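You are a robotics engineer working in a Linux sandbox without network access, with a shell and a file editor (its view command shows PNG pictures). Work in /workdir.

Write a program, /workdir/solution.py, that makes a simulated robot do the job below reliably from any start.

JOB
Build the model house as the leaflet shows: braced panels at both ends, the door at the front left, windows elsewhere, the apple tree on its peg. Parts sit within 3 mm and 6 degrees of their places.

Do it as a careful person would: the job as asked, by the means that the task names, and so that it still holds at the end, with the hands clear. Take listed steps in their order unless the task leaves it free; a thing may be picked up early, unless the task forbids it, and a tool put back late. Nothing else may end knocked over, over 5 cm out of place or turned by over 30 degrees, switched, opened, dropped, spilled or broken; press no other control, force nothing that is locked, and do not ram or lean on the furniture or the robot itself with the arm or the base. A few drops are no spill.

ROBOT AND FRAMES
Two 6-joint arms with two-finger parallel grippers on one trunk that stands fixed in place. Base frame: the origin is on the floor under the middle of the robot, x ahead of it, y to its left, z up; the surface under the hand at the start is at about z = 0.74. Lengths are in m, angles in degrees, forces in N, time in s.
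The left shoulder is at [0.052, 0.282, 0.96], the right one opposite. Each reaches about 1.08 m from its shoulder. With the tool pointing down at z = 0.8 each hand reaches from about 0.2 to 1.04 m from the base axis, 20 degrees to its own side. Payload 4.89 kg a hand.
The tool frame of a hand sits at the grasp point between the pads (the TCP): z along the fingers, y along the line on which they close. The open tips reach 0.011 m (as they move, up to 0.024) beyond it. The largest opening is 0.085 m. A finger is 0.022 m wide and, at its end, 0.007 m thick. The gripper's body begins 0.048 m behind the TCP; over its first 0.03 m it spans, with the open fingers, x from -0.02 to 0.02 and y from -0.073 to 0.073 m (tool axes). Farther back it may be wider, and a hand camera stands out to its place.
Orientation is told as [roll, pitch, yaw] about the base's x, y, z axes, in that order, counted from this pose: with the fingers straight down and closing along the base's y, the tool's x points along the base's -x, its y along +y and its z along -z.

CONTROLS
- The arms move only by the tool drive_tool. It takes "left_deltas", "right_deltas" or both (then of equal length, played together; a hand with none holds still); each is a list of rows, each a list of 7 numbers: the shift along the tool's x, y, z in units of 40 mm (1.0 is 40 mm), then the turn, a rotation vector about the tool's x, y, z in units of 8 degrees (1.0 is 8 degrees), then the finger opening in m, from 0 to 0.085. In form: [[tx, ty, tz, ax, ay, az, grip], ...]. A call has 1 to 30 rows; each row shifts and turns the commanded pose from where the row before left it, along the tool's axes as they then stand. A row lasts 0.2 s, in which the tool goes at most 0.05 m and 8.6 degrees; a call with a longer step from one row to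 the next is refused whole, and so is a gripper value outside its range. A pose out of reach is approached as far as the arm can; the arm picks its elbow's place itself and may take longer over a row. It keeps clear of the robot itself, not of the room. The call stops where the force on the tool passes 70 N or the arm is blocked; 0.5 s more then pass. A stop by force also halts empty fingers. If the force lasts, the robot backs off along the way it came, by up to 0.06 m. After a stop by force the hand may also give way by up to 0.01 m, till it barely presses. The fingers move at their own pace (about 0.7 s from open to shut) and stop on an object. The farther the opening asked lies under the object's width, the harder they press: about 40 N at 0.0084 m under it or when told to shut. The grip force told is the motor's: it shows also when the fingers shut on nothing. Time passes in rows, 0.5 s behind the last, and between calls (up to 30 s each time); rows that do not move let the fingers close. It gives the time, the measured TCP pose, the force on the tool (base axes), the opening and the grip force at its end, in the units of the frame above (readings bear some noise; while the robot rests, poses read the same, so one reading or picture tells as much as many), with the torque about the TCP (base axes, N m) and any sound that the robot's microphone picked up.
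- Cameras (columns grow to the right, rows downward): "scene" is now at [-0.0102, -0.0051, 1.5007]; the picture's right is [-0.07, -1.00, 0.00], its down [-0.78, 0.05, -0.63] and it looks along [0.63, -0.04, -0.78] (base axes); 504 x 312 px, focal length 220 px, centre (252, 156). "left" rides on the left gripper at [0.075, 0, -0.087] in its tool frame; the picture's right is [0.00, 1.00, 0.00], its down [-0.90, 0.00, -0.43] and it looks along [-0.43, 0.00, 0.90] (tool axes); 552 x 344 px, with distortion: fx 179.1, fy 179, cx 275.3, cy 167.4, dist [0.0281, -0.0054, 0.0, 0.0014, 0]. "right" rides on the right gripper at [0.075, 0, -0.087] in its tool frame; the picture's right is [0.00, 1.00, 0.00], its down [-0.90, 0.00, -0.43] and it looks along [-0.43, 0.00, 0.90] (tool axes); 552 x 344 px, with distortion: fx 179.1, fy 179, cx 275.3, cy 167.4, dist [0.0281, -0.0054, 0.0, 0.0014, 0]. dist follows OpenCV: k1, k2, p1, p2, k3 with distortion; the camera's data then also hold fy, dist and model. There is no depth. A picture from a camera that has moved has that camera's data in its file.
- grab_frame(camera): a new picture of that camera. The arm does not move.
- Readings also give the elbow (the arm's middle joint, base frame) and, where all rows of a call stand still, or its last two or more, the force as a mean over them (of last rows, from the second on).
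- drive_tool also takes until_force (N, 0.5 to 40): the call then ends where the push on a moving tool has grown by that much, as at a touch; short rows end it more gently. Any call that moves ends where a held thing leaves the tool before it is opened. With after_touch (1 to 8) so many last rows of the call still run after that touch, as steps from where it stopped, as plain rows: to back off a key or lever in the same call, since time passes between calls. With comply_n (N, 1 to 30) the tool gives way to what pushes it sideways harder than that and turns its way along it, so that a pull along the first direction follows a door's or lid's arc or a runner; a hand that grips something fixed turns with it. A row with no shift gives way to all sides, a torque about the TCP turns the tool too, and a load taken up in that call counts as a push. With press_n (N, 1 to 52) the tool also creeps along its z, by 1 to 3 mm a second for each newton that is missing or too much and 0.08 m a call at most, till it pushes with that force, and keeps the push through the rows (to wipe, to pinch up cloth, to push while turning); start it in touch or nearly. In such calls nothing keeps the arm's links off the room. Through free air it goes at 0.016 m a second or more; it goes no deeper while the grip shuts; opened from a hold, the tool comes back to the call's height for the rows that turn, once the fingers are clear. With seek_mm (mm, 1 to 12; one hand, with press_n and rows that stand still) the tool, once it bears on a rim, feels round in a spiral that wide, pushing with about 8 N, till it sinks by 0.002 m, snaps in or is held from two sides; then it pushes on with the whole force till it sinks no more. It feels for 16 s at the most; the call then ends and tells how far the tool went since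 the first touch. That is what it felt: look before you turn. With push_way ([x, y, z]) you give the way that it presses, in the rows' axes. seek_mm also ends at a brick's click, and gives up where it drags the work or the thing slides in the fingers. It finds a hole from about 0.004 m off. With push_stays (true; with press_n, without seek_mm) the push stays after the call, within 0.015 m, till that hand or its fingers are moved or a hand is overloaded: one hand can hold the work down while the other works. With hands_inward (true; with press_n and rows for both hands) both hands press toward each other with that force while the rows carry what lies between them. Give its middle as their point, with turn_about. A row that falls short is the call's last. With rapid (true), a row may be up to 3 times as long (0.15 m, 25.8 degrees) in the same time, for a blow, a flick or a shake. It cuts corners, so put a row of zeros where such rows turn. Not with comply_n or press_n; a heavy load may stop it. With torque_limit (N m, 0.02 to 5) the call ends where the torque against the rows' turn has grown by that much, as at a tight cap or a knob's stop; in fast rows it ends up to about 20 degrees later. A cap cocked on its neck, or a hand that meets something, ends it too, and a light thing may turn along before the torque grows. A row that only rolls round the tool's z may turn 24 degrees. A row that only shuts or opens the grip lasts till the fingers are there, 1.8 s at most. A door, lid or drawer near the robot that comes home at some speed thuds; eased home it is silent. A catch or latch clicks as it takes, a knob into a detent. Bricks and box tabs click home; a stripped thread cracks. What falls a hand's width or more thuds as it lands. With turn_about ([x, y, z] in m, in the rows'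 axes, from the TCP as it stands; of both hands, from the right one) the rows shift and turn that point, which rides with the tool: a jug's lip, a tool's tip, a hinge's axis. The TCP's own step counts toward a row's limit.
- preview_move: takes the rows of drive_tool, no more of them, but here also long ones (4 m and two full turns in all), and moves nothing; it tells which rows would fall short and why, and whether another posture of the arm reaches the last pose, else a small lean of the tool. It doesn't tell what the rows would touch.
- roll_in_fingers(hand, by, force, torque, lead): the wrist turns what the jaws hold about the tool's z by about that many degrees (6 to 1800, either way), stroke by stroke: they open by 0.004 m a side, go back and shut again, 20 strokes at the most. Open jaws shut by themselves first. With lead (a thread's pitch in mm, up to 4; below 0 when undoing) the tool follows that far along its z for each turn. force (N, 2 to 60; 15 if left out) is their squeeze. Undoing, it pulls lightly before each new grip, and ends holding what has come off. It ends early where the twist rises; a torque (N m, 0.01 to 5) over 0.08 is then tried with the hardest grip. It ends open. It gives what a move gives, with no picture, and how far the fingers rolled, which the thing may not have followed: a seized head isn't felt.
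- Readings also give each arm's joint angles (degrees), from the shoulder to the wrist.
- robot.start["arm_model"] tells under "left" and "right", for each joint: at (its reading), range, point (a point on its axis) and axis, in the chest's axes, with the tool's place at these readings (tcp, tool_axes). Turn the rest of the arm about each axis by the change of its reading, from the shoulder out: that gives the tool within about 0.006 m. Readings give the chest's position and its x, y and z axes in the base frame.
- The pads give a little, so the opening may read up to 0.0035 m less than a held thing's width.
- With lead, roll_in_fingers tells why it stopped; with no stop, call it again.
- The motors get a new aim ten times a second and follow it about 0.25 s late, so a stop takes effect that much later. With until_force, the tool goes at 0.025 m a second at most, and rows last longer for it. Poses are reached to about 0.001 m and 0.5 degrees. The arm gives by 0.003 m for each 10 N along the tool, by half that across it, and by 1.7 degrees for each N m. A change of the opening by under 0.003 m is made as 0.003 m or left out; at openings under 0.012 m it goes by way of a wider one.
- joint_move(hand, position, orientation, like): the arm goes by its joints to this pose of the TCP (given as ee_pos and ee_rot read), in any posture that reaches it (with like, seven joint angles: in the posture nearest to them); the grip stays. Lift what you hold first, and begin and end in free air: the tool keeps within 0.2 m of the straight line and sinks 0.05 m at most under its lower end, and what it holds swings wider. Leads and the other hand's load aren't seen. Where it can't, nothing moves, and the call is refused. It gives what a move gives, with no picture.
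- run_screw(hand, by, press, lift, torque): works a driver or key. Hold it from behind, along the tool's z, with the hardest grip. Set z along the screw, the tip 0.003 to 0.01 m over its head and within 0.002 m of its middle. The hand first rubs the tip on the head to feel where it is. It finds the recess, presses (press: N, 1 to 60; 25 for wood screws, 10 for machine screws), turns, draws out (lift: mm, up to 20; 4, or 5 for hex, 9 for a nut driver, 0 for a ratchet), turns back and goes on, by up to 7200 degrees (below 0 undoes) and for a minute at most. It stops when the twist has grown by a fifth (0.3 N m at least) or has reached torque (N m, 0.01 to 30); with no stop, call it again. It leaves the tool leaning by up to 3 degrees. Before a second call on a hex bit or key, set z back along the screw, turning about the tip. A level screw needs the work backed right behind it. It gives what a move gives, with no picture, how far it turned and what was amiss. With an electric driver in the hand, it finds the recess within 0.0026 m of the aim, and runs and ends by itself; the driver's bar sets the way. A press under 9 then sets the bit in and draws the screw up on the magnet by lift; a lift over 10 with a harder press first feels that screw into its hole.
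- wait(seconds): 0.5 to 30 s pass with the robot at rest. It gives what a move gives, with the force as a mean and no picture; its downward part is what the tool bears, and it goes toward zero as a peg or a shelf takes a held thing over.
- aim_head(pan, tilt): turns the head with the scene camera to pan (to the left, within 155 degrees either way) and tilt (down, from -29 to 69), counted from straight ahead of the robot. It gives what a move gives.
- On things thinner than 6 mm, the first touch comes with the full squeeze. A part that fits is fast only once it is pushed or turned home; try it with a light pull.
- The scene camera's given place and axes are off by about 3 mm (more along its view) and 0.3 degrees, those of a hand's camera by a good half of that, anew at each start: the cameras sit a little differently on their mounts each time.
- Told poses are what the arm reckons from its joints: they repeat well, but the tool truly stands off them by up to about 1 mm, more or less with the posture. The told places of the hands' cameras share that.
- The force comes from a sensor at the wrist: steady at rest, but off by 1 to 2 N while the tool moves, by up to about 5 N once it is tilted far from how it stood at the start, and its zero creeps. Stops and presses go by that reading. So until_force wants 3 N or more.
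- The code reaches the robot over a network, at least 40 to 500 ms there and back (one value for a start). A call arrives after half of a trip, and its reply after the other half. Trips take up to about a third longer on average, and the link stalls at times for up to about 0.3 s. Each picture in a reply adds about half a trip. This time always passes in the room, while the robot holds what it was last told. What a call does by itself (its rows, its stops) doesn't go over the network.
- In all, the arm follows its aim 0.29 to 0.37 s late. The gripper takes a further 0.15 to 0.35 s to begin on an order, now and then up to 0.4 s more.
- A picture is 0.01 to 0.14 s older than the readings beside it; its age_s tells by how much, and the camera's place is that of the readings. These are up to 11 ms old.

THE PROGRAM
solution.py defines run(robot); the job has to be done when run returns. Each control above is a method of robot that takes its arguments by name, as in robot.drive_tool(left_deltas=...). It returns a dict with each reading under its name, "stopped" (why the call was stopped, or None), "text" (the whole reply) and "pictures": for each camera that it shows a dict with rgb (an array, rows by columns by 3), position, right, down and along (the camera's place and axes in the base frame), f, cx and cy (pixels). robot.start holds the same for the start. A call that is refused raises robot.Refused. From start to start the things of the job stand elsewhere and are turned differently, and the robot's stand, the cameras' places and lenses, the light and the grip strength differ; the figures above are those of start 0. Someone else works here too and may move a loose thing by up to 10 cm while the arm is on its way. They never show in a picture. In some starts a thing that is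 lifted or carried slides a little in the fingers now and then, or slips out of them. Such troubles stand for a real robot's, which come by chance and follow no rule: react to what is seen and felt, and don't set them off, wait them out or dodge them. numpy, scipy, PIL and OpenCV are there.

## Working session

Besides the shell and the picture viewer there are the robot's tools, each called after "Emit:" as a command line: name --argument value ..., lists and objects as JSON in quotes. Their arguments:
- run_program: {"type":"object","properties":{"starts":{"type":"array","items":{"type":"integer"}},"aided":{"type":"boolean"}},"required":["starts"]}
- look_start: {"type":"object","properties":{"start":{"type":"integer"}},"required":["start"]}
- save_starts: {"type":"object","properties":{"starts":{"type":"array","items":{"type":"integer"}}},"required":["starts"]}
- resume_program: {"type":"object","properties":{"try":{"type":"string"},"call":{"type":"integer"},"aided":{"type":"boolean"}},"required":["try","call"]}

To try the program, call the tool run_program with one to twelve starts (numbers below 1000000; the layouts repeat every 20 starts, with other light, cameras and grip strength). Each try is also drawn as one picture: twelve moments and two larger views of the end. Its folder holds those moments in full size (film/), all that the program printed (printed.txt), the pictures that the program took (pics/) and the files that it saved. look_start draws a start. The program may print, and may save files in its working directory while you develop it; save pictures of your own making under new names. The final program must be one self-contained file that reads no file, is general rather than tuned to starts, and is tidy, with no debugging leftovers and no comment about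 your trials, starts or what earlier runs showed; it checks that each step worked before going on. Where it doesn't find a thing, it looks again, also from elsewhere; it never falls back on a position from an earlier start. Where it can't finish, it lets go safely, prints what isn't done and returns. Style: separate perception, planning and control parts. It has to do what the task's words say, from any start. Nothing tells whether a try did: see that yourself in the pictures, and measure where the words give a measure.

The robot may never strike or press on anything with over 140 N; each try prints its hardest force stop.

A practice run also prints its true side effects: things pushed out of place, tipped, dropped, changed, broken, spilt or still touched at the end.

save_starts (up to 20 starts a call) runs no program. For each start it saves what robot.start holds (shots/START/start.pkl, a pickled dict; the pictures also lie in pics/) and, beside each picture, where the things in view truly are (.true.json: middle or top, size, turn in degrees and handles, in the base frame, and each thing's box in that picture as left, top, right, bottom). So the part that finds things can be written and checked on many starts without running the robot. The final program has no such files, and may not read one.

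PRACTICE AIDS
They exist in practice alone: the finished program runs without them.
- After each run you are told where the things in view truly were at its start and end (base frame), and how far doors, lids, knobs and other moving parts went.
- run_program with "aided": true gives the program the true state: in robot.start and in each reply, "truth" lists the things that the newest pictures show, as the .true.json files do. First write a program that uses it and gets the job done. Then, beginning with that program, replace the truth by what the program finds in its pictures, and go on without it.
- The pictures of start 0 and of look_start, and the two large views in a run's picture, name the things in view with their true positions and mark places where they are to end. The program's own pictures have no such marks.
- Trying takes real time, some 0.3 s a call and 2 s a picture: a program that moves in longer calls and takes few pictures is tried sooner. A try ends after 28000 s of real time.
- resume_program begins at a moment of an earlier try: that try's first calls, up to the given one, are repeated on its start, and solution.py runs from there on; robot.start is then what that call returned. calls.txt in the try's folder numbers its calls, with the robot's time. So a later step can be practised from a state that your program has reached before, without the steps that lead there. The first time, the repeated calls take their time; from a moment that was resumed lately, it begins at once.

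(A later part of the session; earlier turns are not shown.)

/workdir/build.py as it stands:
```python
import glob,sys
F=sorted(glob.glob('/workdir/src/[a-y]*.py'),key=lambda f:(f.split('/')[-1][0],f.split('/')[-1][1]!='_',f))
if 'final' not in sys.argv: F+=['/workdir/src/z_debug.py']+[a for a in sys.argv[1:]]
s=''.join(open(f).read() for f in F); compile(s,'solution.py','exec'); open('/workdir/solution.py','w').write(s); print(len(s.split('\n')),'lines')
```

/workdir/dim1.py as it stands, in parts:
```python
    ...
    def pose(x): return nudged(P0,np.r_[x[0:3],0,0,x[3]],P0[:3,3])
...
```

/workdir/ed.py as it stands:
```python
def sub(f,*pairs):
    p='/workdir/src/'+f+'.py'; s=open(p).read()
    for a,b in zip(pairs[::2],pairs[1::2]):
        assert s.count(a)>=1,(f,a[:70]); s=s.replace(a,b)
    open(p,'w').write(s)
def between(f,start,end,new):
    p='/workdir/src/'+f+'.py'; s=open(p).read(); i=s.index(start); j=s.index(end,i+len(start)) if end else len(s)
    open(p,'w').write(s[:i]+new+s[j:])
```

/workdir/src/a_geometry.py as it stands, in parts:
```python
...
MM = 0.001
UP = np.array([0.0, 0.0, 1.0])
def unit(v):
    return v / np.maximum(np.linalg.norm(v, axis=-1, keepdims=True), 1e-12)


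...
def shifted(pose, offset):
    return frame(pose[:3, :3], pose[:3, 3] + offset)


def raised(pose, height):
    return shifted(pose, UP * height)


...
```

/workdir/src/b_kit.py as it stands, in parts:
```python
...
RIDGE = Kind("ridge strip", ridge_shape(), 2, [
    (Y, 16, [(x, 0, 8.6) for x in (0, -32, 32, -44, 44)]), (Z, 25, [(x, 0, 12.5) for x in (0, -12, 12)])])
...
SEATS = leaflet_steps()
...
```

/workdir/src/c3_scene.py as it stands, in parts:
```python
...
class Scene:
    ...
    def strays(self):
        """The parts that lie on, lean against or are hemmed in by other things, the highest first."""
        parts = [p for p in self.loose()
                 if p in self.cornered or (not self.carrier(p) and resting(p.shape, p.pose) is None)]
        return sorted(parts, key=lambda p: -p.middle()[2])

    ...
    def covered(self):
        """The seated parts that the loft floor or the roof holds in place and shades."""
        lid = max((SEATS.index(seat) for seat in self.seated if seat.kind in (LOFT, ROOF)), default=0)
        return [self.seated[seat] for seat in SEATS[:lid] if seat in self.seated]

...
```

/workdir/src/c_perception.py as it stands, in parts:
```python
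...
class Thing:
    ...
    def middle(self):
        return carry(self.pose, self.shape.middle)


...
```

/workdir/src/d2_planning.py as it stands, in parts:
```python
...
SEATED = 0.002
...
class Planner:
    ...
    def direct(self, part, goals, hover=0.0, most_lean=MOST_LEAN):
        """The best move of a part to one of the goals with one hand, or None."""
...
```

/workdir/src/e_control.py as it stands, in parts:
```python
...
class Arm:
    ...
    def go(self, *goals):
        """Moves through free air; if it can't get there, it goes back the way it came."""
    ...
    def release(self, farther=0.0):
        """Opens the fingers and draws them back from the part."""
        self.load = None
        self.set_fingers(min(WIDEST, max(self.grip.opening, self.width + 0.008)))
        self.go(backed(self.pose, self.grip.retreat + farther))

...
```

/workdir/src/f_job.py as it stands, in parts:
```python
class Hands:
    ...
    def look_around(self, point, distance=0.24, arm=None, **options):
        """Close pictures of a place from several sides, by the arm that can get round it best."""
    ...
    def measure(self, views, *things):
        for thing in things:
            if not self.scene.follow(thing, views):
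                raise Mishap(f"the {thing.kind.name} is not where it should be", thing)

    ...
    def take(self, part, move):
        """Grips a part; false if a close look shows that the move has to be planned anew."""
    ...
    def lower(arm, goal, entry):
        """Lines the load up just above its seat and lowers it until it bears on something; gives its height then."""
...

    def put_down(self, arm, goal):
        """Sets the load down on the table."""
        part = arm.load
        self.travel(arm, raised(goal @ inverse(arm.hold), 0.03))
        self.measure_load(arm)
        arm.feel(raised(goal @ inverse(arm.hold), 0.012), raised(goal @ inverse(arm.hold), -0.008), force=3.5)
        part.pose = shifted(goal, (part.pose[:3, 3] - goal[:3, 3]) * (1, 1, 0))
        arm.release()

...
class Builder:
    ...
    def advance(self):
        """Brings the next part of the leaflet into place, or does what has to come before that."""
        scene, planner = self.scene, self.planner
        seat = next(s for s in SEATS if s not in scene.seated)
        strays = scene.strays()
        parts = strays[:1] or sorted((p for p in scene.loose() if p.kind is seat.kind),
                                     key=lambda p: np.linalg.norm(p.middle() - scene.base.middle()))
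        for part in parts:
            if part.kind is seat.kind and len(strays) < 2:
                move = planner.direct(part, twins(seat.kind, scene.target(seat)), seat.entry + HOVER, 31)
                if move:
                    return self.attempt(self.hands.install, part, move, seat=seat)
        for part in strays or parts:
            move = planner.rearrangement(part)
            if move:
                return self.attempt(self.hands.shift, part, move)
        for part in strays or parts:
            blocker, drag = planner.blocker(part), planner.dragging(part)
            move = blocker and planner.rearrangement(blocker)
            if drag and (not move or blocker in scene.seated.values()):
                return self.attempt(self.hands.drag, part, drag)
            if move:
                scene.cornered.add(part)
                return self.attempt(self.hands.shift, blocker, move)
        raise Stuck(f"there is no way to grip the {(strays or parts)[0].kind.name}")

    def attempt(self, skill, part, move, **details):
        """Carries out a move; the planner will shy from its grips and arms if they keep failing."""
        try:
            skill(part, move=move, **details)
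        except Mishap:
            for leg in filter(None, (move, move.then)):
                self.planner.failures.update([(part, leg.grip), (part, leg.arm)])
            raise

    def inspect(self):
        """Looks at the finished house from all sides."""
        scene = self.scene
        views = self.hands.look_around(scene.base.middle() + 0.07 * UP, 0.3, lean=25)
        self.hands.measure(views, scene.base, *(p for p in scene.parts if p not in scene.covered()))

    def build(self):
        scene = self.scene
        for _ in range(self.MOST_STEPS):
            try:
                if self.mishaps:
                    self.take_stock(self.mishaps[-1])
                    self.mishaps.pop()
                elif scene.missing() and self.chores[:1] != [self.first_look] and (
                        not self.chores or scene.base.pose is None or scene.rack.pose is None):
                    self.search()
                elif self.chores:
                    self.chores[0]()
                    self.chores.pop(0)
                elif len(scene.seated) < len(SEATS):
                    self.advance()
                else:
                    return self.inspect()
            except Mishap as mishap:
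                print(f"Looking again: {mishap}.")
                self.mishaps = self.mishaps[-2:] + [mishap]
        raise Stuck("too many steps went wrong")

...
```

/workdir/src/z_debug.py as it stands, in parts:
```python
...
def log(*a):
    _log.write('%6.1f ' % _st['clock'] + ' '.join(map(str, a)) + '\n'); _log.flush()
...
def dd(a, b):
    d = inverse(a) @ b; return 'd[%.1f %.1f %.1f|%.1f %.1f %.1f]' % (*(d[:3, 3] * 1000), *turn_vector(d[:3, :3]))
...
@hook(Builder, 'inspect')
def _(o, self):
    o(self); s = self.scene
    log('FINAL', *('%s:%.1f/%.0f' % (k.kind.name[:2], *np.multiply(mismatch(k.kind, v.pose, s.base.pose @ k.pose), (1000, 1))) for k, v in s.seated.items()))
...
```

View /workdir/v/o.png

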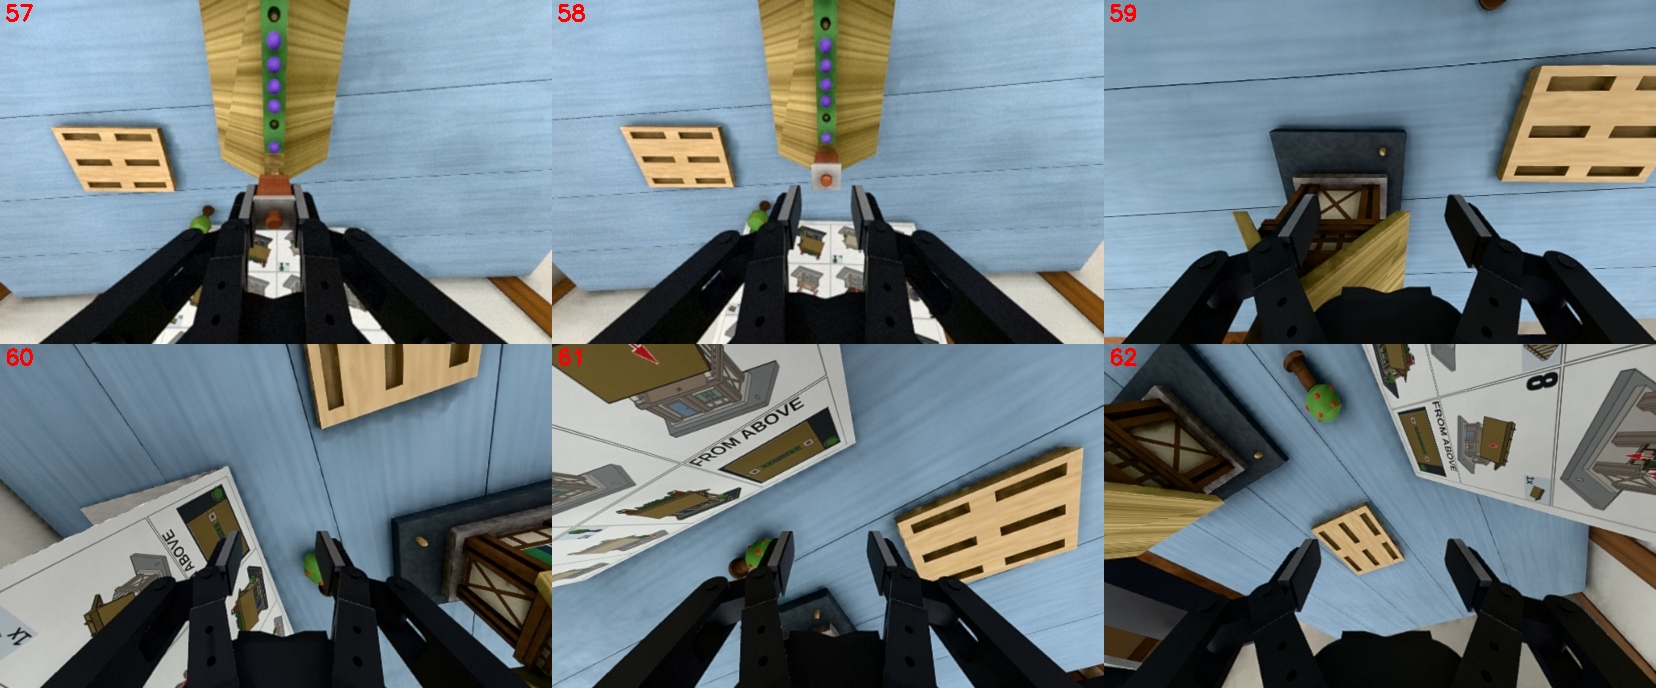

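```bash
cd /workdir; ls runs/016_start16 | grep -v "^p[0-9]"; ls runs/016_start16/film; for d in runs/01[2-6]*; do echo -n "$d "; grep -h FINAL $d/log.txt | sed 's/.*lo:/lo:/'; grep -A14 "DO install 15" $d/log.txt | grep -E "lower|follow roof|follow gable|held" | tail -7 | cut -c1-100 | sed 's/^/      /' ; done 2>/dev/null | head -130
```

```text
calls.txt
film
film.png
log.txt
pics
printed.txt
solution.py
00_0s.png
01_86s.png
02_137s.png
03_231s.png
04_365s.png
05_566s.png
06_790s.png
07_1091s.png
08_1347s.png
09_1659s.png
10_1943s.png
11_2352s.png
runs/012_start0 lo:0.1/0 ga:0.9/0 ga:0.8/0 ro:0.5/0 ri:0.9/0 ch:1.2/0 ch:0.9/0 ap:1.5/0
       758.3   follow gable True p105 d[0.1 1.4 0.0|0.0 0.0 -0.2] [0.88 1.1 ] e0.94 TRUE [-0.5 -0.6 -0.3] 
       767.5   follow roof True p107 d[2.0 0.7 0.0|0.0 0.0 1.0] [1.67 1.75] e0.90 
       777.6   held p108 [ 0.45  0.09 -0.26] [-0.17 -0.02 -0.11] w0.0181 [0.61 0.62] e0.88 
       783.4   lower d[-0.4 0.2 -0.2|0.1 0.0 0.2] F [-0.2, 0.0, -1.0] [-0.1, -0.06, -0.01]
       785.9   follow roof True p109 d[-0.7 0.1 0.0|0.0 0.0 0.1] [0.73 0.78] e0.82 
       800.0   follow roof True p110 d[-0.8 -0.5 0.0|0.0 0.0 -0.3] [0.89 0.96] e0.93 
       819.0   held p113 [ 0.38 -0.27  1.58] [ 0.02  0.34 -0.11] w0.0160 [0.61 0.84] e0.86 
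runs/012_start1 lo:0.4/0 ga:0.3/0 ga:0.6/0 ro:0.6/0 ri:0.3/0 ch:0.8/0 ch:0.4/1 ap:0.9/0
       788.0   follow gable True p114 d[0.1 -0.2 0.0|0.0 0.0 0.0] [0.41 0.41] e0.96 TRUE [ 0.2  0.  -0.3] 
       788.0   follow gable True p114 d[0.4 -0.5 0.0|0.0 0.0 0.2] [0.89 1.1 ] e0.96 TRUE [ 0.5 -0.4 -0.3] 
       797.4   follow roof True p116 d[-0.0 -0.3 0.0|0.0 0.0 0.1] [1.64 1.74] e0.89 
       812.1   lower d[-0.1 0.0 -1.0|-0.1 -0.0 0.1] F [-0.1, 0.0, -2.5] [0.0, -0.02, 0.0]
       814.8   follow roof True p118 d[-0.0 -0.1 0.0|0.0 0.0 0.0] [0.73 0.8 ] e0.91 
       830.6   follow roof True p119 d[0.2 0.4 0.0|0.0 0.0 0.2] [0.93 0.96] e0.95 
       848.1   held p122 [ 0.2  -0.26 -0.36] [-0.02 -0.35 -0.04] w0.0160 [0.71 0.84] e0.80 
runs/012_start4 lo:0.2/0 ga:1.0/0 ga:0.8/1 ro:1.8/0 ri:1.5/1 ch:2.2/0 ch:1.3/0 ap:0.7/0
       861.8   follow gable True p112 d[-0.3 1.4 0.0|0.0 0.0 0.1] [0.91 1.1 ] e0.93 TRUE [-0.1 -0.2 -0.3] 
       872.1   follow roof True p114 d[2.6 -2.6 0.0|0.0 0.0 0.1] [1.68 1.74] e0.91 
       882.4   held p115 [ 0.01 -0.18 -0.46] [-0.05 -0.5   0.26] w0.0180 [0.6  0.61] e0.94 
       888.7   lower d[0.7 -0.0 0.2|0.0 0.0 0.1] F [0.1, -0.6, -2.0] [0.08, -0.02, 0.04]
       891.5   follow roof True p116 d[-0.6 0.2 0.0|0.0 0.0 -0.1] [0.75 0.78] e0.91 
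       896.9   follow roof True p117 d[0.3 -0.3 0.0|0.0 0.0 0.1] [0.92 0.96] e0.92 
       917.5   held p120 [-0.02 -0.24 -0.23] [-0.   -0.43  0.16] w0.0159 [0.69 0.84] e0.70 
runs/012_start6 lo:0.4/0 ga:1.3/0 ga:1.1/0 ro:1.1/0 ri:2.0/0 ch:1.6/1 ch:1.4/0 ap:1.2/0
       702.5   follow gable True p106 d[0.0 0.5 0.0|0.0 0.0 0.0] [0.93 1.11] e0.96 TRUE [-0.8  0.  -0.3] y
       712.6   follow roof True p108 d[1.4 0.1 -0.0|0.0 0.0 0.1] [1.68 1.76] e0.87 
       722.5   held p109 [ 0.12  0.31 -0.14] [-0.1   0.01  0.01] w0.0179 [0.59 0.62] e0.92 
       728.0   lower d[0.3 -0.1 -0.3|-0.1 -0.0 0.2] F [0.3, 0.5, -0.4] [-0.1, 0.04, 0.02]
       730.4   follow roof True p110 d[0.3 -0.0 0.0|0.0 0.0 0.2] [0.71 0.77] e0.88 
       742.6   follow roof True p111 d[-0.5 -0.5 0.0|0.0 0.0 -0.3] [0.91 0.96] e0.95 
       760.0   held p114 [-0.28  0.08 -0.43] [ 0.04 -0.13 -0.06] w0.0161 [0.6  0.84] e0.90 
runs/013_start10 lo:0.1/0 ga:0.6/1 ga:1.3/1 ro:0.6/1 ri:1.3/0 ch:1.0/0 ch:1.0/1 ap:0.8/0
      1565.6   follow gable True p216 d[-0.4 -2.0 0.0|0.0 0.0 0.1] [0.41 0.41] e0.96 TRUE [ 0.2  0.1 -0.3]
      1575.1   follow roof True p218 d[-3.7 0.2 0.0|0.0 -0.0 0.2] [1.72 1.78] e0.89 
      1585.6   held p219 [-0.04  0.02  0.33] [-0.01 -0.15 -0.08] w0.0179 [0.59 0.61] e0.88 
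      1590.8   lower d[0.5 0.7 -0.7|0.0 -0.4 -0.1] F [-0.7, 0.0, -1.2] [0.04, -0.06, 0.03]
      1593.1   follow roof True p220 d[0.6 0.3 0.0|0.0 0.0 -0.0] [0.72 0.77] e0.90 
      1597.3   follow roof True p221 d[-0.0 -0.2 0.0|0.0 0.0 -0.0] [0.89 0.95] e0.94 
      1616.4   held p224 [-0.05 -0.04 -0.12] [ 0.05 -0.18 -0.29] w0.0160 [0.65 0.83] e0.81 
runs/013_start7 lo:0.7/0 ga:0.9/0 ga:0.6/1 ro:0.8/0 ri:0.6/1 ch:0.8/1 ch:1.0/1 ap:0.6/0
      1303.4   follow gable True p181 d[0.2 -0.1 0.0|0.0 0.0 -0.2] [0.41 0.41] e0.96 TRUE [-0.6  0.6 -0.3]
      1303.4   follow gable True p181 d[-0.1 0.3 0.0|0.0 0.0 -0.3] [0.87 1.11] e0.92 TRUE [-0.3 -0.4 -0.3]
      1314.2   follow roof True p183 d[-0.0 -0.3 0.0|-0.0 -0.0 -0.0] [1.67 1.73] e0.90 
      1324.0   held p184 [ 0.3   0.09 -0.08] [-0.27  0.12 -0.14] w0.0180 [0.59 0.62] e0.84 
      1329.3   lower d[-0.6 0.4 -0.4|0.0 -0.0 0.1] F [-0.5, 0.5, -0.7] [-0.05, -0.07, 0.01]
      1331.6   follow roof True p185 d[-0.3 0.1 0.0|0.0 0.0 -0.0] [0.71 0.77] e0.87 
      1346.3   follow roof True p186 d[0.5 -0.0 0.0|0.0 0.0 -0.4] [0.9  0.95] e0.92 
runs/013_start8       8339.0   follow roof True p1195 d[0.2 -0.0 0.0|0.0 0.0 0.0] [1.68 1.74] e0.90 
      8349.1   held p1196 [-0.16  0.35 -0.35] [-0.24 -0.18 -0.23] w0.0181 [0.57 0.6 ] e0.79 
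      8354.4   lower d[0.8 0.6 -0.1|0.2 -0.3 -0.1] F [-2.0, 1.0, -0.3] [-0.1, -0.21, -0.05]
      8356.8   follow roof True p1197 d[-0.6 0.1 0.0|0.0 0.0 -0.1] [0.73 0.78] e0.91 
      8368.9   follow roof True p1199 d[0.7 -0.3 0.0|0.0 0.0 -0.0] [1.65 1.73] e0.85 
      8379.0   held p1200 [ 0.26 -0.25  0.6 ] [-0.17  0.02  0.03] w0.0181 [0.59 0.61] e0.76 
      8385.5   follow roof True p1201 d[-0.6 0.2 0.0|0.0 0.0 0.0] [0.74 0.78] e0.89 
runs/013_start9 runs/014_start11 lo:1.1/0 ga:1.6/0 ga:1.5/0 ro:0.5/0 ri:1.1/0 ch:0.3/1 ch:0.4/1 ap:0.2/0
      1482.7   follow gable True p199 d[1.1 -0.0 0.0|0.0 0.0 0.3] [0.41 0.41] e0.96 TRUE [ 0.   0.3 -0.3] 
      1482.7   follow gable True p199 d[1.5 -0.7 0.0|0.0 0.0 0.6] [0.95 1.11] e0.90 TRUE [-0.2 -0.2 -0.3] 
      1492.9   follow roof True p201 d[0.5 0.5 -0.0|-0.0 0.0 0.0] [1.67 1.74] e0.92 
      1502.5   held p202 [-0.27 -0.27  0.08] [-0.01 -0.09  0.05] w0.0180 [0.59 0.61] e0.91 
      1507.8   lower d[0.5 -0.2 -0.2|-0.1 0.1 -0.0] F [0.3, -0.4, -1.8] [0.03, 0.0, 0.02]
      1510.1   follow roof True p203 d[0.1 -0.1 0.0|0.0 0.0 -0.0] [0.73 0.78] e0.89 
      1524.7   follow roof True p204 d[-0.8 -0.2 0.0|0.0 0.0 0.1] [0.91 0.96] e0.91 
runs/014_start12 lo:1.3/0 ga:2.5/0 ga:1.6/0 ro:1.6/0 ri:0.9/0 ch:0.4/0 ch:1.9/1 ap:0.4/0
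      1127.8   follow gable True p158 d[0.8 1.3 0.0|0.0 0.0 0.1] [0.41 0.41] e0.96 TRUE [ 0.6 -1.4 -0.3] y
      1137.1   follow roof True p160 d[3.2 -2.2 0.0|0.0 0.0 0.3] [1.67 1.75] e0.90 TRUE [ 0.5 -1.7  0. ] y
      1147.3   held p161 [ 0.44 -0.7  -0.13] [ 0.11 -0.16 -0.21] w0.0180 [0.59 0.62] e0.90 TRUE [ 0.2 -1.7
      1152.7   lower d[-0.1 0.1 -0.1|0.0 0.2 -0.2] F [1.0, -0.5, 1.0] [0.01, 0.14, 0.11]
      1155.1   follow roof True p162 d[-0.6 0.0 0.0|0.0 0.0 -0.0] [0.72 0.77] e0.92 TRUE [ 0.6 -1.5 -1. ] 
      1168.3   follow roof True p163 d[-1.1 -0.0 0.0|0.0 0.0 -0.1] [0.91 0.97] e0.91 TRUE [ 0.6 -0.4 -1. ]
      1187.5   held p166 [-0.24 -0.21 -0.35] [-0.03 -0.16 -0.12] w0.0159 [0.61 0.83] e0.86 
runs/014_start13 lo:0.9/0 ga:0.5/0 ga:0.4/0 ro:1.1/1 ri:0.9/1 ch:1.1/0 ch:1.3/0 ap:0.7/0
      1715.5   follow gable True p224 d[0.6 -0.6 0.0|0.0 0.0 0.0] [0.89 1.11] e0.88 TRUE [ 0.2 -0.4 -0.3] 
      1715.5   follow gable True p224 d[0.6 -0.7 0.0|0.0 0.0 0.3] [0.41 0.41] e0.96 TRUE [ 0.8 -0.6 -0.3] 
      1724.8   follow roof True p226 d[-2.9 -2.8 0.0|0.0 0.0 -0.2] [1.66 1.74] e0.85 
      1734.1   held p227 [0.05 1.22 0.22] [-0.46 -0.57 -0.11] w0.0180 [0.57 0.61] e0.90 
      1739.9   lower d[-0.3 0.6 -0.4|0.3 -0.1 -0.0] F [0.7, 1.0, -1.0] [-0.17, 0.11, -0.02]
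      1742.4   follow roof True p228 d[0.2 0.1 0.0|0.0 0.0 0.0] [0.72 0.78] e0.89 
      1746.8   follow roof True p229 d[-0.1 -0.1 0.0|0.0 0.0 -0.1] [0.88 0.96] e0.92 
runs/014_start14 lo:0.9/1 ga:0.8/1 ga:1.7/1 ro:1.3/0 ri:1.9/0 ch:0.8/1 ch:1.3/1 ap:0.9/0
      1875.6   follow gable True p227 d[0.7 0.4 0.0|0.0 0.0 0.1] [0.42 0.42] e0.96 TRUE [-0.3 -0.7 -0.3] y
      1875.6   follow gable True p227 d[0.7 -0.0 0.0|0.0 0.0 0.0] [0.94 1.1 ] e0.94 TRUE [-0.8 -0.8 -0.3] 
      1886.0   follow roof True p229 d[-1.8 -0.2 0.0|0.0 0.0 0.2] [1.68 1.75] e0.88 
runs/015_start15 lo:0.6/0 ga:2.0/0 ga:0.8/1 ro:1.8/0 ri:1.7/1 ch:2.1/1 ch:0.9/0 ap:1.0/0
      1305.5   follow gable True p175 d[0.9 0.1 0.0|0.0 0.0 0.4] [0.41 0.41] e0.96 TRUE [ 0.2  0.1 -0.3] y
      1314.7   follow roof True p177 d[-0.3 1.2 0.0|-0.0 -0.0 0.1] [1.7  1.75] e0.88 
      1324.1   held p178 [ 0.06 -0.57  0.33] [-0.07 -0.22 -0.23] w0.0180 [0.6  0.62] e0.89 
      1329.5   lower d[-0.6 0.1 -0.8|0.0 0.1 -0.2] F [-0.2, -0.8, -0.1] [0.12, -0.05, 0.01]
      1331.6   follow roof True p179 d[-0.9 -0.3 0.0|0.0 0.0 0.0] [0.73 0.77] e0.95 
      1335.2   follow roof True p180 d[-0.0 -0.5 0.0|0.0 0.0 0.2] [0.9  0.96] e0.94 
      1354.3   held p183 [ 0.33 -0.54  1.65] [-0.01  0.22 -0.12] w0.0160 [0.65 0.84] e0.79 
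runs/015_start16       1433.1   follow gable True p167 d[0.1 1.9 0.0|0.0 0.0 -0.1] [0.41 0.41] e0.96 TRUE [ 0.2 -0.4 -0.3] 
      1433.1   follow gable True p167 d[0.1 0.6 0.0|0.0 0.0 -0.3] [0.97 1.1 ] e0.93 TRUE [ 0.1 -0.3 -0.3] 
      1443.2   follow roof True p169 d[1.7 -1.6 0.0|-0.0 0.0 0.0] [1.65 1.73] e0.90 
      1494.2   follow gable False p173 d[0.0 0.0 0.0|0.0 0.0 0.0] [-1.76  3.21] e0.32 TRUE [152.4 -10.5  -
runs/015_start17       1629.7   follow gable True p216 d[-0.8 -0.2 0.0|0.0 0.0 -0.2] [0.42 0.42] e0.96 TRUE [ 1.4 -0.2 -0.3
      1629.7   follow gable True p216 d[-0.6 0.6 0.0|0.0 0.0 -0.4] [0.96 1.11] e0.94 TRUE [ 0.7 -0.3 -0.3]
      1639.0   follow roof True p218 d[4.4 -1.1 0.0|0.0 0.0 -0.1] [1.67 1.77] e0.90 
      1650.0   held p219 [ 0.83 -0.31 -0.01] [ 0.07  0.13 -0.17] w0.0179 [0.61 0.62] e0.91 
      1655.5   lower d[-0.3 -0.5 -0.5|-0.0 0.3 -0.2] F [-0.6, 0.3, 0.1] [-0.02, -0.05, 0.04]
      1658.1   follow roof True p220 d[-0.2 -0.5 0.0|0.0 0.0 -0.1] [0.71 0.77] e0.92 
      1671.5   follow roof True p221 d[0.1 -0.0 0.0|0.0 0.0 -0.2] [0.93 0.97] e0.95 
runs/015_start18 lo:0.8/0 ga:0.7/0 ga:0.4/0 ro:1.0/0 ri:0.6/0 ch:1.3/1 ch:0.7/1 ap:0.3/0
      1691.6   follow gable True p206 d[0.3 0.3 0.0|0.0 0.0 -0.0] [0.88 1.11] e0.90 TRUE [ 0.3 -0.4 -0.3] 
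      1700.9   follow roof True p208 d[1.1 0.6 -0.0|-0.0 0.0 0.0] [1.67 1.75] e0.87 
      1710.5   held p209 [-0.07  0.12 -0.22] [-0.13 -0.16 -0.04] w0.0181 [0.6  0.63] e0.86 
      1716.2   lower d[-0.1 0.0 -0.2|-0.0 0.1 0.4] F [0.8, -0.5, -1.3] [0.06, 0.15, 0.02]
      1718.6   follow roof True p210 d[-0.5 0.1 0.0|0.0 0.0 0.1] [0.71 0.78] e0.85 
      1723.4   follow roof True p211 d[0.2 0.1 0.0|0.0 0.0 0.1] [0.88 0.95] e0.89 
      1741.0   held p214 [ 0.04  0.18 -0.27] [ 0.04 -0.27  0.23] w0.0160 [0.66 0.83] e0.80 
runs/015_start19 lo:0.7/0 ga:0.5/1 ga:0.4/1 ro:0.5/0 ri:1.0/1 ch:1.3/2 ch:0.5/1 ap:0.3/0
      1539.9   follow gable True p216 d[-0.1 0.0 0.0|0.0 0.0 0.3] [0.42 0.42] e0.96 TRUE [ 1.1  0.9 -0.3] 
      1549.8   follow roof True p218 d[2.8 -0.5 0.0|0.0 0.0 0.1] [1.69 1.77] e0.89 
      1560.8   held p219 [-0.32 -0.06  0.5 ] [-0.12 -0.49  0.21] w0.0180 [0.6  0.63] e0.90 
      1566.4   lower d[-0.1 -0.4 -0.9|-0.1 -0.0 0.2] F [-0.2, -0.4, -0.3] [0.01, -0.02, -0.01]
      1568.9   follow roof True p220 d[-0.3 -0.2 0.0|0.0 0.0 0.3] [0.74 0.78] e0.95 
      1577.2   follow roof True p221 d[-0.4 -0.1 0.0|0.0 0.0 -0.0] [0.9  0.96] e0.94 
      1597.6   held p224 [-0.2  -0.18 -0.43] [-0.04 -0.45  0.15] w0.0158 [0.67 0.84] e0.90 
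runs/015_start5 lo:0.8/0 ga:1.3/1 ga:0.5/1 ro:1.6/0 ri:2.4/1 ch:0.9/1 ap:0.2/0 ch:1.9/0
      1422.7   follow gable True p198 d[0.1 -0.0 0.0|0.0 0.0 0.1] [0.41 0.41] e0.96 TRUE [-0.2  0.4 -0.3] 
      1433.2   follow roof True p200 d[1.9 0.5 0.0|0.0 0.0 -0.0] [1.67 1.73] e0.90 TRUE [0. 0. 0.] y0 t0
      1442.6   held p201 [0.27 0.14 0.03] [-0.08  0.02 -0.01] w0.0181 [0.57 0.61] e0.89 TRUE [-0.2  0.7  0
      1447.5   lower d[0.8 0.4 -0.4|0.1 0.0 0.0] F [-0.9, -1.9, -0.6] [0.28, -0.12, 0.02]
      1449.7   follow roof True p202 d[0.9 0.1 0.0|0.0 0.0 0.0] [0.71 0.78] e0.91 TRUE [ 0.3  0.  -1. ] y0
      1463.4   follow roof True p203 d[-0.2 -0.0 0.0|0.0 0.0 -0.0] [0.89 0.96] e0.92 TRUE [-0.1  0.4 -1. ]
      1481.2   held p206 [ 0.17 -0.15  0.16] [-0.03  0.05  0.03] w0.0159 [0.62 0.84] e0.74 
runs/016_start16 lo:0.8/0 ga:0.5/0 ga:1.3/0 ro:2.1/0 ri:1.6/0 ch:1.8/0 ch:2.1/0 ap:0.7/0
      1887.9   follow gable True p26 d[0.0 0.1 0.0|0.0 0.0 0.1] [0.95 1.1 ] e0.94 TRUE [ 0.2 -0.2 -0.3] y0
      1901.2   follow roof True p28 d[0.4 -0.2 0.0|0.0 0.0 0.0] [1.56 1.8 ] e0.89 
      1912.7   held p29 [ 0.42 -0.04  0.1 ] [ 0.01  0.   -0.1 ] w0.0181 [0.54 0.64] e0.86 
```

```bash
cd /workdir; python - <<'E'
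from ed import *
sub('f_job','''    def put_down(self, arm, goal):''','''    def adjust(self, part, seat, move):
        """Sets a seated part a little way along in its seat."""
        arm, way = move.arm, move.goal[:3, 3] - part.pose[:3, 3]
        self.planner.failures[part, "adjusted"] += 1
        if not self.take(part, move):
            return
        goal = shifted(part.pose, way)
        for _ in range(4):
            arm.go(raised(arm.pose, 0.012))
            self.lower(arm, goal, SEATED)
            if abs(unit(way) @ (part.pose - goal)[:3, 3]) < 0.5 * MM:
                break
        part.pose, self.scene.seated[seat] = goal, part
        arm.release()

    def put_down(self, arm, goal):''',
'''        strays = scene.strays()
        parts = strays[:1]''','''        strays = scene.strays()
        move = self.centring(*seat.on) if seat.kind is RIDGE and not strays else None
        if move:
            return self.attempt(self.hands.adjust, scene.seated[seat.on[0]], move, seat=seat.on[0])
        parts = strays[:1]''',
'''    def attempt(self, skill''','''    def centring(self, seat):
        """The move that centres the roof, which has play along its ridge; None if it lies well."""
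        scene, roof = self.scene, self.scene.seated[seat]
        self.inspect([roof])
        ridge = scene.base.pose[:3, 0]
        off = ridge @ (roof.pose - scene.base.pose @ seat.pose)[:3, 3]
        if abs(off) < MM or self.planner.failures[roof, "adjusted"] > 2:
            return None
        return self.planner.direct(roof, np.array([shifted(roof.pose, -off * ridge)]))

    def attempt(self, skill''',
'''    def inspect(self):
        """Looks at the finished house from all sides."""
        scene = self.scene
        views = self.hands.look_around(scene.base.middle() + 0.07 * UP, 0.3, lean=25)
        self.hands.measure(views, scene.base, *(p for p in scene.parts if p not in scene.covered()))
''','''    def inspect(self, parts):
        """Looks at the house from all sides, and checks that these parts sit in their places."""
        base = self.scene.base
        self.hands.measure(self.hands.look_around(base.middle() + 0.07 * UP, 0.3, lean=25), base, *parts)
''','return self.inspect()','return self.inspect([p for p in scene.parts if p not in scene.covered()])')
sub('z_debug','''def _(o, self):
    o(self); s = self.scene''','''def _(o, self, parts):
    o(self, parts); s = self.scene
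    if len(parts) == 1: return log('ROOF', dd(s.base.pose @ SEATS[15].pose, parts[0].pose))''')
E
python mkres.py 015_start17 258
```

```text
2338 lines
015_start17 call 839
```

Emit:
resume_program --try "015_start17" --call 839 --aided true

```text
start 17: the program ran to its end; ended at 2266 s after 116 calls; force stops 0; side effects: none; picture: runs/017_start17/film.png
truly, at the start (base frame, m): slate base middle [0.571, -0.009, 0.755], turned -92.0 degrees; grooved post middle [0.442, -0.298, 0.783], turned 54.0 degrees; grooved post middle [0.541, -0.494, 0.783], turned 163.0 degrees; grooved post middle [0.331, -0.27, 0.783], turned 97.0 degrees; grooved post middle [0.747, 0.008, 0.783], turned -86.0 degrees; grooved post middle [0.745, -0.156, 0.783], turned 40.0 degrees; grooved post middle [0.502, -0.312, 0.783], turned -156.0 degrees; braced panel middle [0.677, -0.33, 0.779], turned -85.0 degrees; braced panel middle [0.718, -0.235, 0.779], turned -85.0 degrees; window panel middle [0.727, -0.325, 0.779], turned -85.0 degrees; window panel middle [0.627, -0.334, 0.779], turned -85.0 degrees; window panel middle [0.669, -0.24, 0.779], turned -85.0 degrees; door panel middle [0.619, -0.245, 0.779], turned -85.0 degrees; loft floor middle [0.342, 0.195, 0.752], turned 2.0 degrees; gable middle [0.544, -0.425, 0.771], turned -69.0 degrees; gable middle [0.754, -0.413, 0.771], turned -85.0 degrees
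truly, at the end (base frame, m): slate base middle [0.571, -0.009, 0.755], turned -92.0 degrees; grooved post middle [0.531, -0.067, 0.801], turned -91.0 degrees; grooved post middle [0.533, 0.009, 0.801], turned 179.0 degrees; grooved post middle [0.535, 0.085, 0.801], turned 88.0 degrees; grooved post middle [0.612, 0.083, 0.801], turned -91.0 degrees; grooved post middle [0.607, -0.069, 0.801], turned -92.0 degrees; braced panel middle [0.569, -0.068, 0.803], turned -2.0 degrees; braced panel middle [0.574, 0.084, 0.803], turned -1.0 degrees; window panel middle [0.532, -0.029, 0.803], turned 87.0 degrees; door panel middle [0.534, 0.047, 0.803], turned -90.0 degrees; loft floor middle [0.571, 0.008, 0.849], turned -91.0 degrees; gable middle [0.57, -0.069, 0.874], turned -91.0 degrees; thatched roof middle [0.572, 0.007, 0.889], turned -92.0 degrees; chimney middle [0.57, -0.071, 0.948], turned -2.0 degrees; chimney middle [0.574, 0.086, 0.948], turned -1.0 degrees; iris strip middle [0.572, 0.007, 0.94], turned -92.0 degrees
0 mishaps; ['The house is built.'] seated 20 real 1527
```

```bash
cd /workdir; grep -E "DO |PRINT|FINAL|lower|CALL|locate" runs/017_start17/log.txt | cut -c1-200; for s in 15 18 19 5; do echo "== $s"; grep -E "PRINT|FORCED" runs/015_start$s/log.txt | cut -c1-110; done
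```

```text
1964.5 locate chimney False p4 6s
2014.1 locate chimney False p12 11s
2067.6 locate chimney True p20 (185.5 -148.5 750.0 y-109.2 t86.2) [2.7  3.09] e0.84  22s
2121.0 locate chimney True p23 (185.3 -149.2 750.5 y-109.5 t85.6) [2.59 2.9 ] e0.93  5s
2121.0 DO shift (380.0 -70.0 740.0 y-90.0 t0.0) chimney right g[  0. -15.  42.] w24 lean 43>45  p23 real 1418
2158.9 DO install 18 chimney right g[ 0.  0. 35.] w24 lean 0>0  p27 real 1442
2191.7   lower d[-0.2 0.5 0.2|-0.1 0.3 -0.0] F [-0.4, 0.3, 1.7] [0.09, 0.0, -0.03]
2194.3 DO install 19 apple tree right g[ 0.  0. 68.] w41 lean 0>0  p32 real 1474
2227.0   lower d[1.4 0.0 0.3|0.1 -0.3 -0.1] F [0.1, -0.6, 2.0] [0.15, 0.07, -0.03]
2257.1 FINAL po:0.2/0 po:0.9/0 po:0.4/0 po:0.5/0 po:0.6/1 po:0.4/1 br:1.2/0 br:1.2/0 wi:1.2/1 wi:1.2/0 wi:0.4/0 do:0.9/0 lo:0.3/0 ga:0.9/0 ga:1.0/0 ro:0.7/0 ri:0.9/1 ch:0.5/1 ch:1.2/0 ap:0.8/0
2257.1 PRINT The house is built.
== 15
 435.8 FORCED DROP braced panel 9 14 (540.4 -144.5 826.3 y-94.8 t0.3)
 440.8 PRINT Looking again: the braced panel slipped out of the fingers.
 623.6 FORCED DROP braced panel 11 14 (339.9 -67.2 864.8 y69.9 t0.4)
 628.4 PRINT Looking again: the braced panel slipped out of the fingers.
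 781.9 FORCED DROP window panel 12 13 (436.4 -108.8 864.5 y-12.9 t0.1)
 787.3 PRINT Looking again: the window panel slipped out of the fingers.
 936.3 FORCED DROP door panel 13 15 (453.4 -34.0 865.3 y-12.5 t0.4)
 941.1 PRINT Looking again: the door panel slipped out of the fingers.
1029.6 FORCED DROP loft floor 8 14 (437.6 53.2 866.3 y176.0 t0.3)
1034.3 PRINT Looking again: the loft floor slipped out of the fingers.
1168.9 FORCED DROP gable 6 14 (466.9 -277.5 797.2 y121.6 t0.2)
1174.3 PRINT Looking again: the gable slipped out of the fingers.
1375.3 PRINT Looking again: the chimney is not where it should be.
1441.2 PRINT Looking again: the roof is not where it should be.
1522.7 PRINT Looking again: the chimney is not where it should be.
1619.9 PRINT Looking again: the chimney is not where it should be.
1804.7 FORCED DROP apple tree 9 26 (594.3 -133.8 931.2 y-108.1 t0.0)
1809.7 PRINT Looking again: the apple tree slipped out of the fingers.
1957.0 PRINT The house is built.
== 18
 288.5 FORCED DROP post 1 11 (782.7 -46.1 776.6 y-147.8 t0.3)
 293.9 PRINT Looking again: the post slipped out of the fingers.
 540.7 PRINT Looking again: the post does not go into its place.
 716.7 FORCED DROP braced panel 13 17 (582.6 -39.3 857.2 y168.5 t0.3)
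 721.7 PRINT Looking again: the braced panel slipped out of the fingers.
 924.5 FORCED DROP window panel 4 14 (668.5 -82.3 781.9 y89.8 t0.2)
 929.7 PRINT Looking again: the window panel slipped out of the fingers.
1142.0 FORCED DROP window panel 11 14 (608.7 -5.0 865.2 y90.6 t0.3)
1147.7 PRINT Looking again: the window panel slipped out of the fingers.
1350.4 FORCED DROP window panel 11 15 (569.8 -25.7 857.3 y89.7 t0.0)
1355.3 PRINT Looking again: the window panel slipped out of the fingers.
1885.1 PRINT The house is built.
== 19
 297.6 PRINT Looking again: the post does not go into its place.
 488.3 PRINT Looking again: the window panel has been moved.
 543.4 FORCED DROP post 14 17 (541.9 -5.4 834.8 y-108.4 t0.2)
 549.3 PRINT Looking again: the post slipped out of the fingers.
 624.2 PRINT Looking again: the window panel has been moved.
 764.5 PRINT Looking again: the post does not go into its place.
1008.1 PRINT Looking again: the braced panel has been moved.
1111.2 FORCED DROP door panel 8 13 (624.4 -97.6 863.4 y-42.3 t0.4)
1116.3 PRINT Looking again: the door panel slipped out of the fingers.
1356.4 PRINT Looking again: the gable is not where it should be.
1406.3 FORCED DROP gable 15 22 (544.5 -168.6 870.4 y147.7 t0.1)
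1411.3 PRINT Looking again: the gable slipped out of the fingers.
1503.7 PRINT Looking again: the gable is not where it should be.
1632.9 FORCED DROP chimney 16 17 (604.5 -63.0 961.1 y-18.3 t0.1)
1638.7 PRINT Looking again: the chimney slipped out of the fingers.
1719.0 PRINT Looking again: the roof is not where it should be.
1936.5 PRINT The house is built.
== 5
 452.5 FORCED DROP braced panel 13 16 (616.5 -9.0 866.0 y-91.0 t0.2)
 457.1 PRINT Looking again: the braced panel slipped out of the fingers.
 588.6 PRINT Looking again: the right hand did not get where it was sent.
 634.4 PRINT Looking again: the braced panel is not where it should be.
 669.9 PRINT Looking again: the braced panel is not where it should be.
 750.2 PRINT Looking again: the braced panel is not where it should be.
1002.1 FORCED DROP window panel 13 15 (476.4 -18.2 865.0 y-2.0 t0.3)
1007.0 PRINT Looking again: the window panel slipped out of the fingers.
1122.7 FORCED DROP door panel 14 15 (555.4 54.3 865.0 y-2.6 t0.2)
1131.2 PRINT Looking again: the door panel slipped out of the fingers.
1247.6 FORCED DROP loft floor 15 18 (517.9 28.4 865.0 y-178.3 t0.2)
1252.2 PRINT Looking again: the loft floor slipped out of the fingers.
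1517.1 FORCED DROP chimney 10 15 (552.1 90.3 932.8 y81.8 t0.3)
1521.9 PRINT Looking again: the chimney slipped out of the fingers.
1585.2 PRINT Looking again: the roof is not where it should be.
1769.1 PRINT Looking again: the chimney is not where it should be.
1897.9 PRINT Looking again: the chimney is not where it should be.
2026.2 PRINT The house is built.
```

```bash
cd /workdir; f(){ awk -v a=$2 -v b=$3 '$1>=a && $1<=b' runs/015_start$1/log.txt | grep -vE "follow (base|rack) True" | cut -c1-150; echo ----; }; f 15 1360 1700; f 5 1720 1960
```

```text
1360.9   follow ridge strip True p184 d[-0.2 0.5 0.0|0.0 0.0 -0.0] [0.61 0.9 ] e0.75 
1360.9 DO install 17 chimney left g[ 0.  0. 35.] w24 lean 0>0  p184 real 1174
1365.6   follow roof True p185 d[-0.1 0.9 0.0|0.0 0.0 -0.4] [0.68 0.73] e0.98 
1375.3   follow chimney False p187 d[0.0 0.0 0.0|0.0 0.0 0.0] [-1.52  1.52] e0.02 
1375.3 PRINT Looking again: the chimney is not where it should be.
1399.1   follow chimney False p191 d[0.0 0.0 0.0|0.0 0.0 0.0] [-3.18  3.18] e0.01 
1399.1 locate chimney True p191 (478.1 336.7 739.6 y-54.7 t0.4) [2.74 3.32] e0.92  5s
1429.5 locate chimney True p195 (477.8 336.4 740.0 y126.0 t0.0) [2.75 3.  ] e0.92  6s
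1429.5 DO install 17 chimney left g[ 0.  0. 41.] w24 lean 0>0  p195 real 1227
1441.2   follow roof False p196 d[0.6 -3.1 0.0|0.0 0.0 0.2] [0.66 0.77] e0.98 
1441.2 PRINT Looking again: the roof is not where it should be.
1472.6   follow roof True p200 d[-1.0 2.6 0.0|0.0 0.0 -0.1] [3.03 3.28] e0.89 
1472.6 DO install 17 chimney left g[ 0.  0. 35.] w24 lean 0>0  p200 real 1253
1488.0   follow roof True p201 d[-1.2 0.0 0.0|0.0 0.0 0.0] [0.73 0.78] e0.93 
1498.2   follow chimney True p203 d[0.2 0.3 -0.0|-0.0 -0.0 -0.7] [1.33 1.51] e0.86 
1508.5   SLID p204 [-0.23  0.08  3.85] [-0.04 -0.47  0.03] w0.0244 [0.66 0.8 ] e0.97 
1512.0   lower d[-0.5 0.1 6.8|-0.0 0.0 0.1] F [-0.5, -0.2, -0.1] [0.07, 0.06, 0.02]
1512.9   held p205 [-0.  0. -0.] [-0. -0.  0.] w0.0244 [0.68 0.8 ] e0.86 
1518.9    CALL 645 ['press_n', 'comply_n']   
1518.9   lower d[0.3 -0.5 -1.5|-0.0 0.0 -0.3] F [-0.8, 0.3, 8.0] [0.16, 0.12, -0.01]
1522.7   follow chimney False p206 d[0.1 -1.2 0.0|0.0 0.0 -0.3] [0.62 0.75] e0.91 
1522.7 PRINT Looking again: the chimney is not where it should be.
1554.0   follow chimney False p210 d[-0.4 0.3 0.0|0.0 0.0 0.7] [2.91 3.31] e0.85 
1554.0 locate chimney True p210 (487.3 -78.9 927.0 y-102.1 t0.3) [2.96 3.31] e0.86  6s
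1584.2 locate chimney True p214 (486.6 -78.4 927.2 y-101.4 t1.3) [2.7  3.02] e0.85  7s
1584.2 DO install 17 chimney right g[ 0.  0. 41.] w24 lean 1>0  p214 real 1355
1597.9   follow roof True p215 d[0.0 0.2 0.0|0.0 0.0 -0.1] [0.69 0.74] e0.99 
1606.7   follow chimney True p217 d[0.1 0.7 0.3|1.6 0.1 -0.2] [1.32 1.51] e0.89 
1613.5   held p218 [0.53 0.32 0.88] [-0.07 -0.09  0.02] w0.0248 [0.68 0.8 ] e0.85 
1617.6   lower d[-0.9 0.4 1.4|-0.3 -0.0 0.0] F [-0.1, -0.2, 1.1] [-0.03, 0.08, 0.03]
1619.9   follow chimney False p219 d[-0.6 0.0 0.0|0.0 0.0 0.1] [0.66 0.76] e0.83 
1619.9 PRINT Looking again: the chimney is not where it should be.
1639.6   follow chimney False p223 d[-0.1 0.2 0.0|0.0 0.0 0.3] [2.91 3.31] e0.89 
1639.6 locate chimney True p223 (486.9 -78.1 927.0 y78.0 t0.2) [2.93 3.31] e0.89  6s
1670.5 locate chimney True p227 (486.6 -78.0 927.4 y-11.9 t0.8) [2.71 3.02] e0.87  8s
1670.5 DO install 17 chimney right g[ 0.  0. 35.] w24 lean 1>0  p227 real 1434
1683.3   follow roof True p228 d[-0.6 -0.2 0.0|0.0 0.0 0.1] [0.69 0.74] e0.99 
1691.4   follow chimney True p230 d[0.2 -0.1 -0.1|0.2 -0.6 -0.5] [1.3  1.52] e0.85 
1698.4   held p231 [-0.4  -0.12 -0.43] [ 0.3  -0.08 -0.04] w0.0244 [0.67 0.81] e0.89 
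----
1731.2   held p241 [-0.36 -0.29 -0.17] [ 0.22 -0.19 -0.  ] w0.0414 [0.62 0.86] e0.50 
1735.6   lower d[0.4 0.2 -0.1|-0.0 0.1 0.1] F [0.5, -0.1, 0.1] [0.06, 0.03, -0.01]
1737.8   follow apple tree True p242 d[0.6 0.4 0.0|0.0 0.0 0.0] [0.53 0.88] e0.78 
1769.1   follow roof True p246 d[0.7 -0.1 0.0|0.0 0.0 -0.0] [2.92 3.12] e0.80 TRUE [ 0.5 -0.1 -1. ] y0 t0
1769.1   follow ridge strip True p246 d[0.9 0.1 0.0|0.0 0.0 0.2] [2.92 3.52] e0.85 
1769.1   follow chimney False p246 d[0.6 0.2 0.0|0.0 0.0 0.7] [2.85 3.33] e0.80 
1769.1 PRINT Looking again: the chimney is not where it should be.
1794.5   follow chimney False p250 d[-0.0 0.1 0.0|0.0 0.0 0.1] [2.77 3.39] e0.85 
1794.5 locate chimney True p250 (595.1 16.5 926.8 y178.1 t0.3) [2.84 3.38] e0.88  6s
1825.4 locate chimney True p254 (595.6 16.5 926.9 y-3.0 t0.9) [2.64 3.05] e0.88  8s
1825.4 DO install 17 chimney right g[ 0.  0. 35.] w24 lean 1>0  p254 real 1553
1848.5   follow roof True p255 d[0.4 0.2 0.0|0.0 0.0 -0.1] [0.68 0.74] e0.98 TRUE [ 0.2 -0.  -1. ] y0 t0
1856.0   follow chimney True p257 d[0.1 -0.5 0.7|-0.3 0.5 -0.4] [1.31 1.54] e0.83 
1862.7   held p258 [0.   0.04 0.29] [ 0.15 -0.15 -0.01] w0.0244 [0.66 0.8 ] e0.87 
1866.7   lower d[1.1 0.3 -0.3|-0.1 -0.1 0.0] F [-0.2, -0.5, 0.8] [0.03, 0.01, -0.01]
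1869.0   follow chimney True p259 d[0.5 -0.2 0.0|0.0 0.0 -0.0] [0.66 0.76] e0.83 
1897.9   follow roof True p263 d[-0.4 -0.2 0.0|0.0 0.0 0.3] [2.92 3.13] e0.79 TRUE [ 0.5 -0.2 -1. ] y0 t0
1897.9   follow ridge strip True p263 d[-0.0 -0.0 0.0|0.0 0.0 0.1] [2.89 3.54] e0.86 
1897.9   follow chimney False p263 d[0.1 0.3 0.0|0.0 0.0 -0.2] [2.94 3.39] e0.73 
1897.9 PRINT Looking again: the chimney is not where it should be.
1923.0   follow chimney False p267 d[0.1 0.0 0.0|0.0 0.0 1.1] [2.78 3.38] e0.83 
1923.0 locate chimney True p267 (594.9 16.1 926.8 y178.3 t0.3) [2.84 3.38] e0.86  6s
1952.9 locate chimney True p271 (594.7 16.0 927.0 y-1.2 t0.8) [2.62 3.03] e0.84  6s
1952.9 DO install 17 chimney right g[ 0.  0. 35.] w24 lean 1>0  p271 real 1640
----
```

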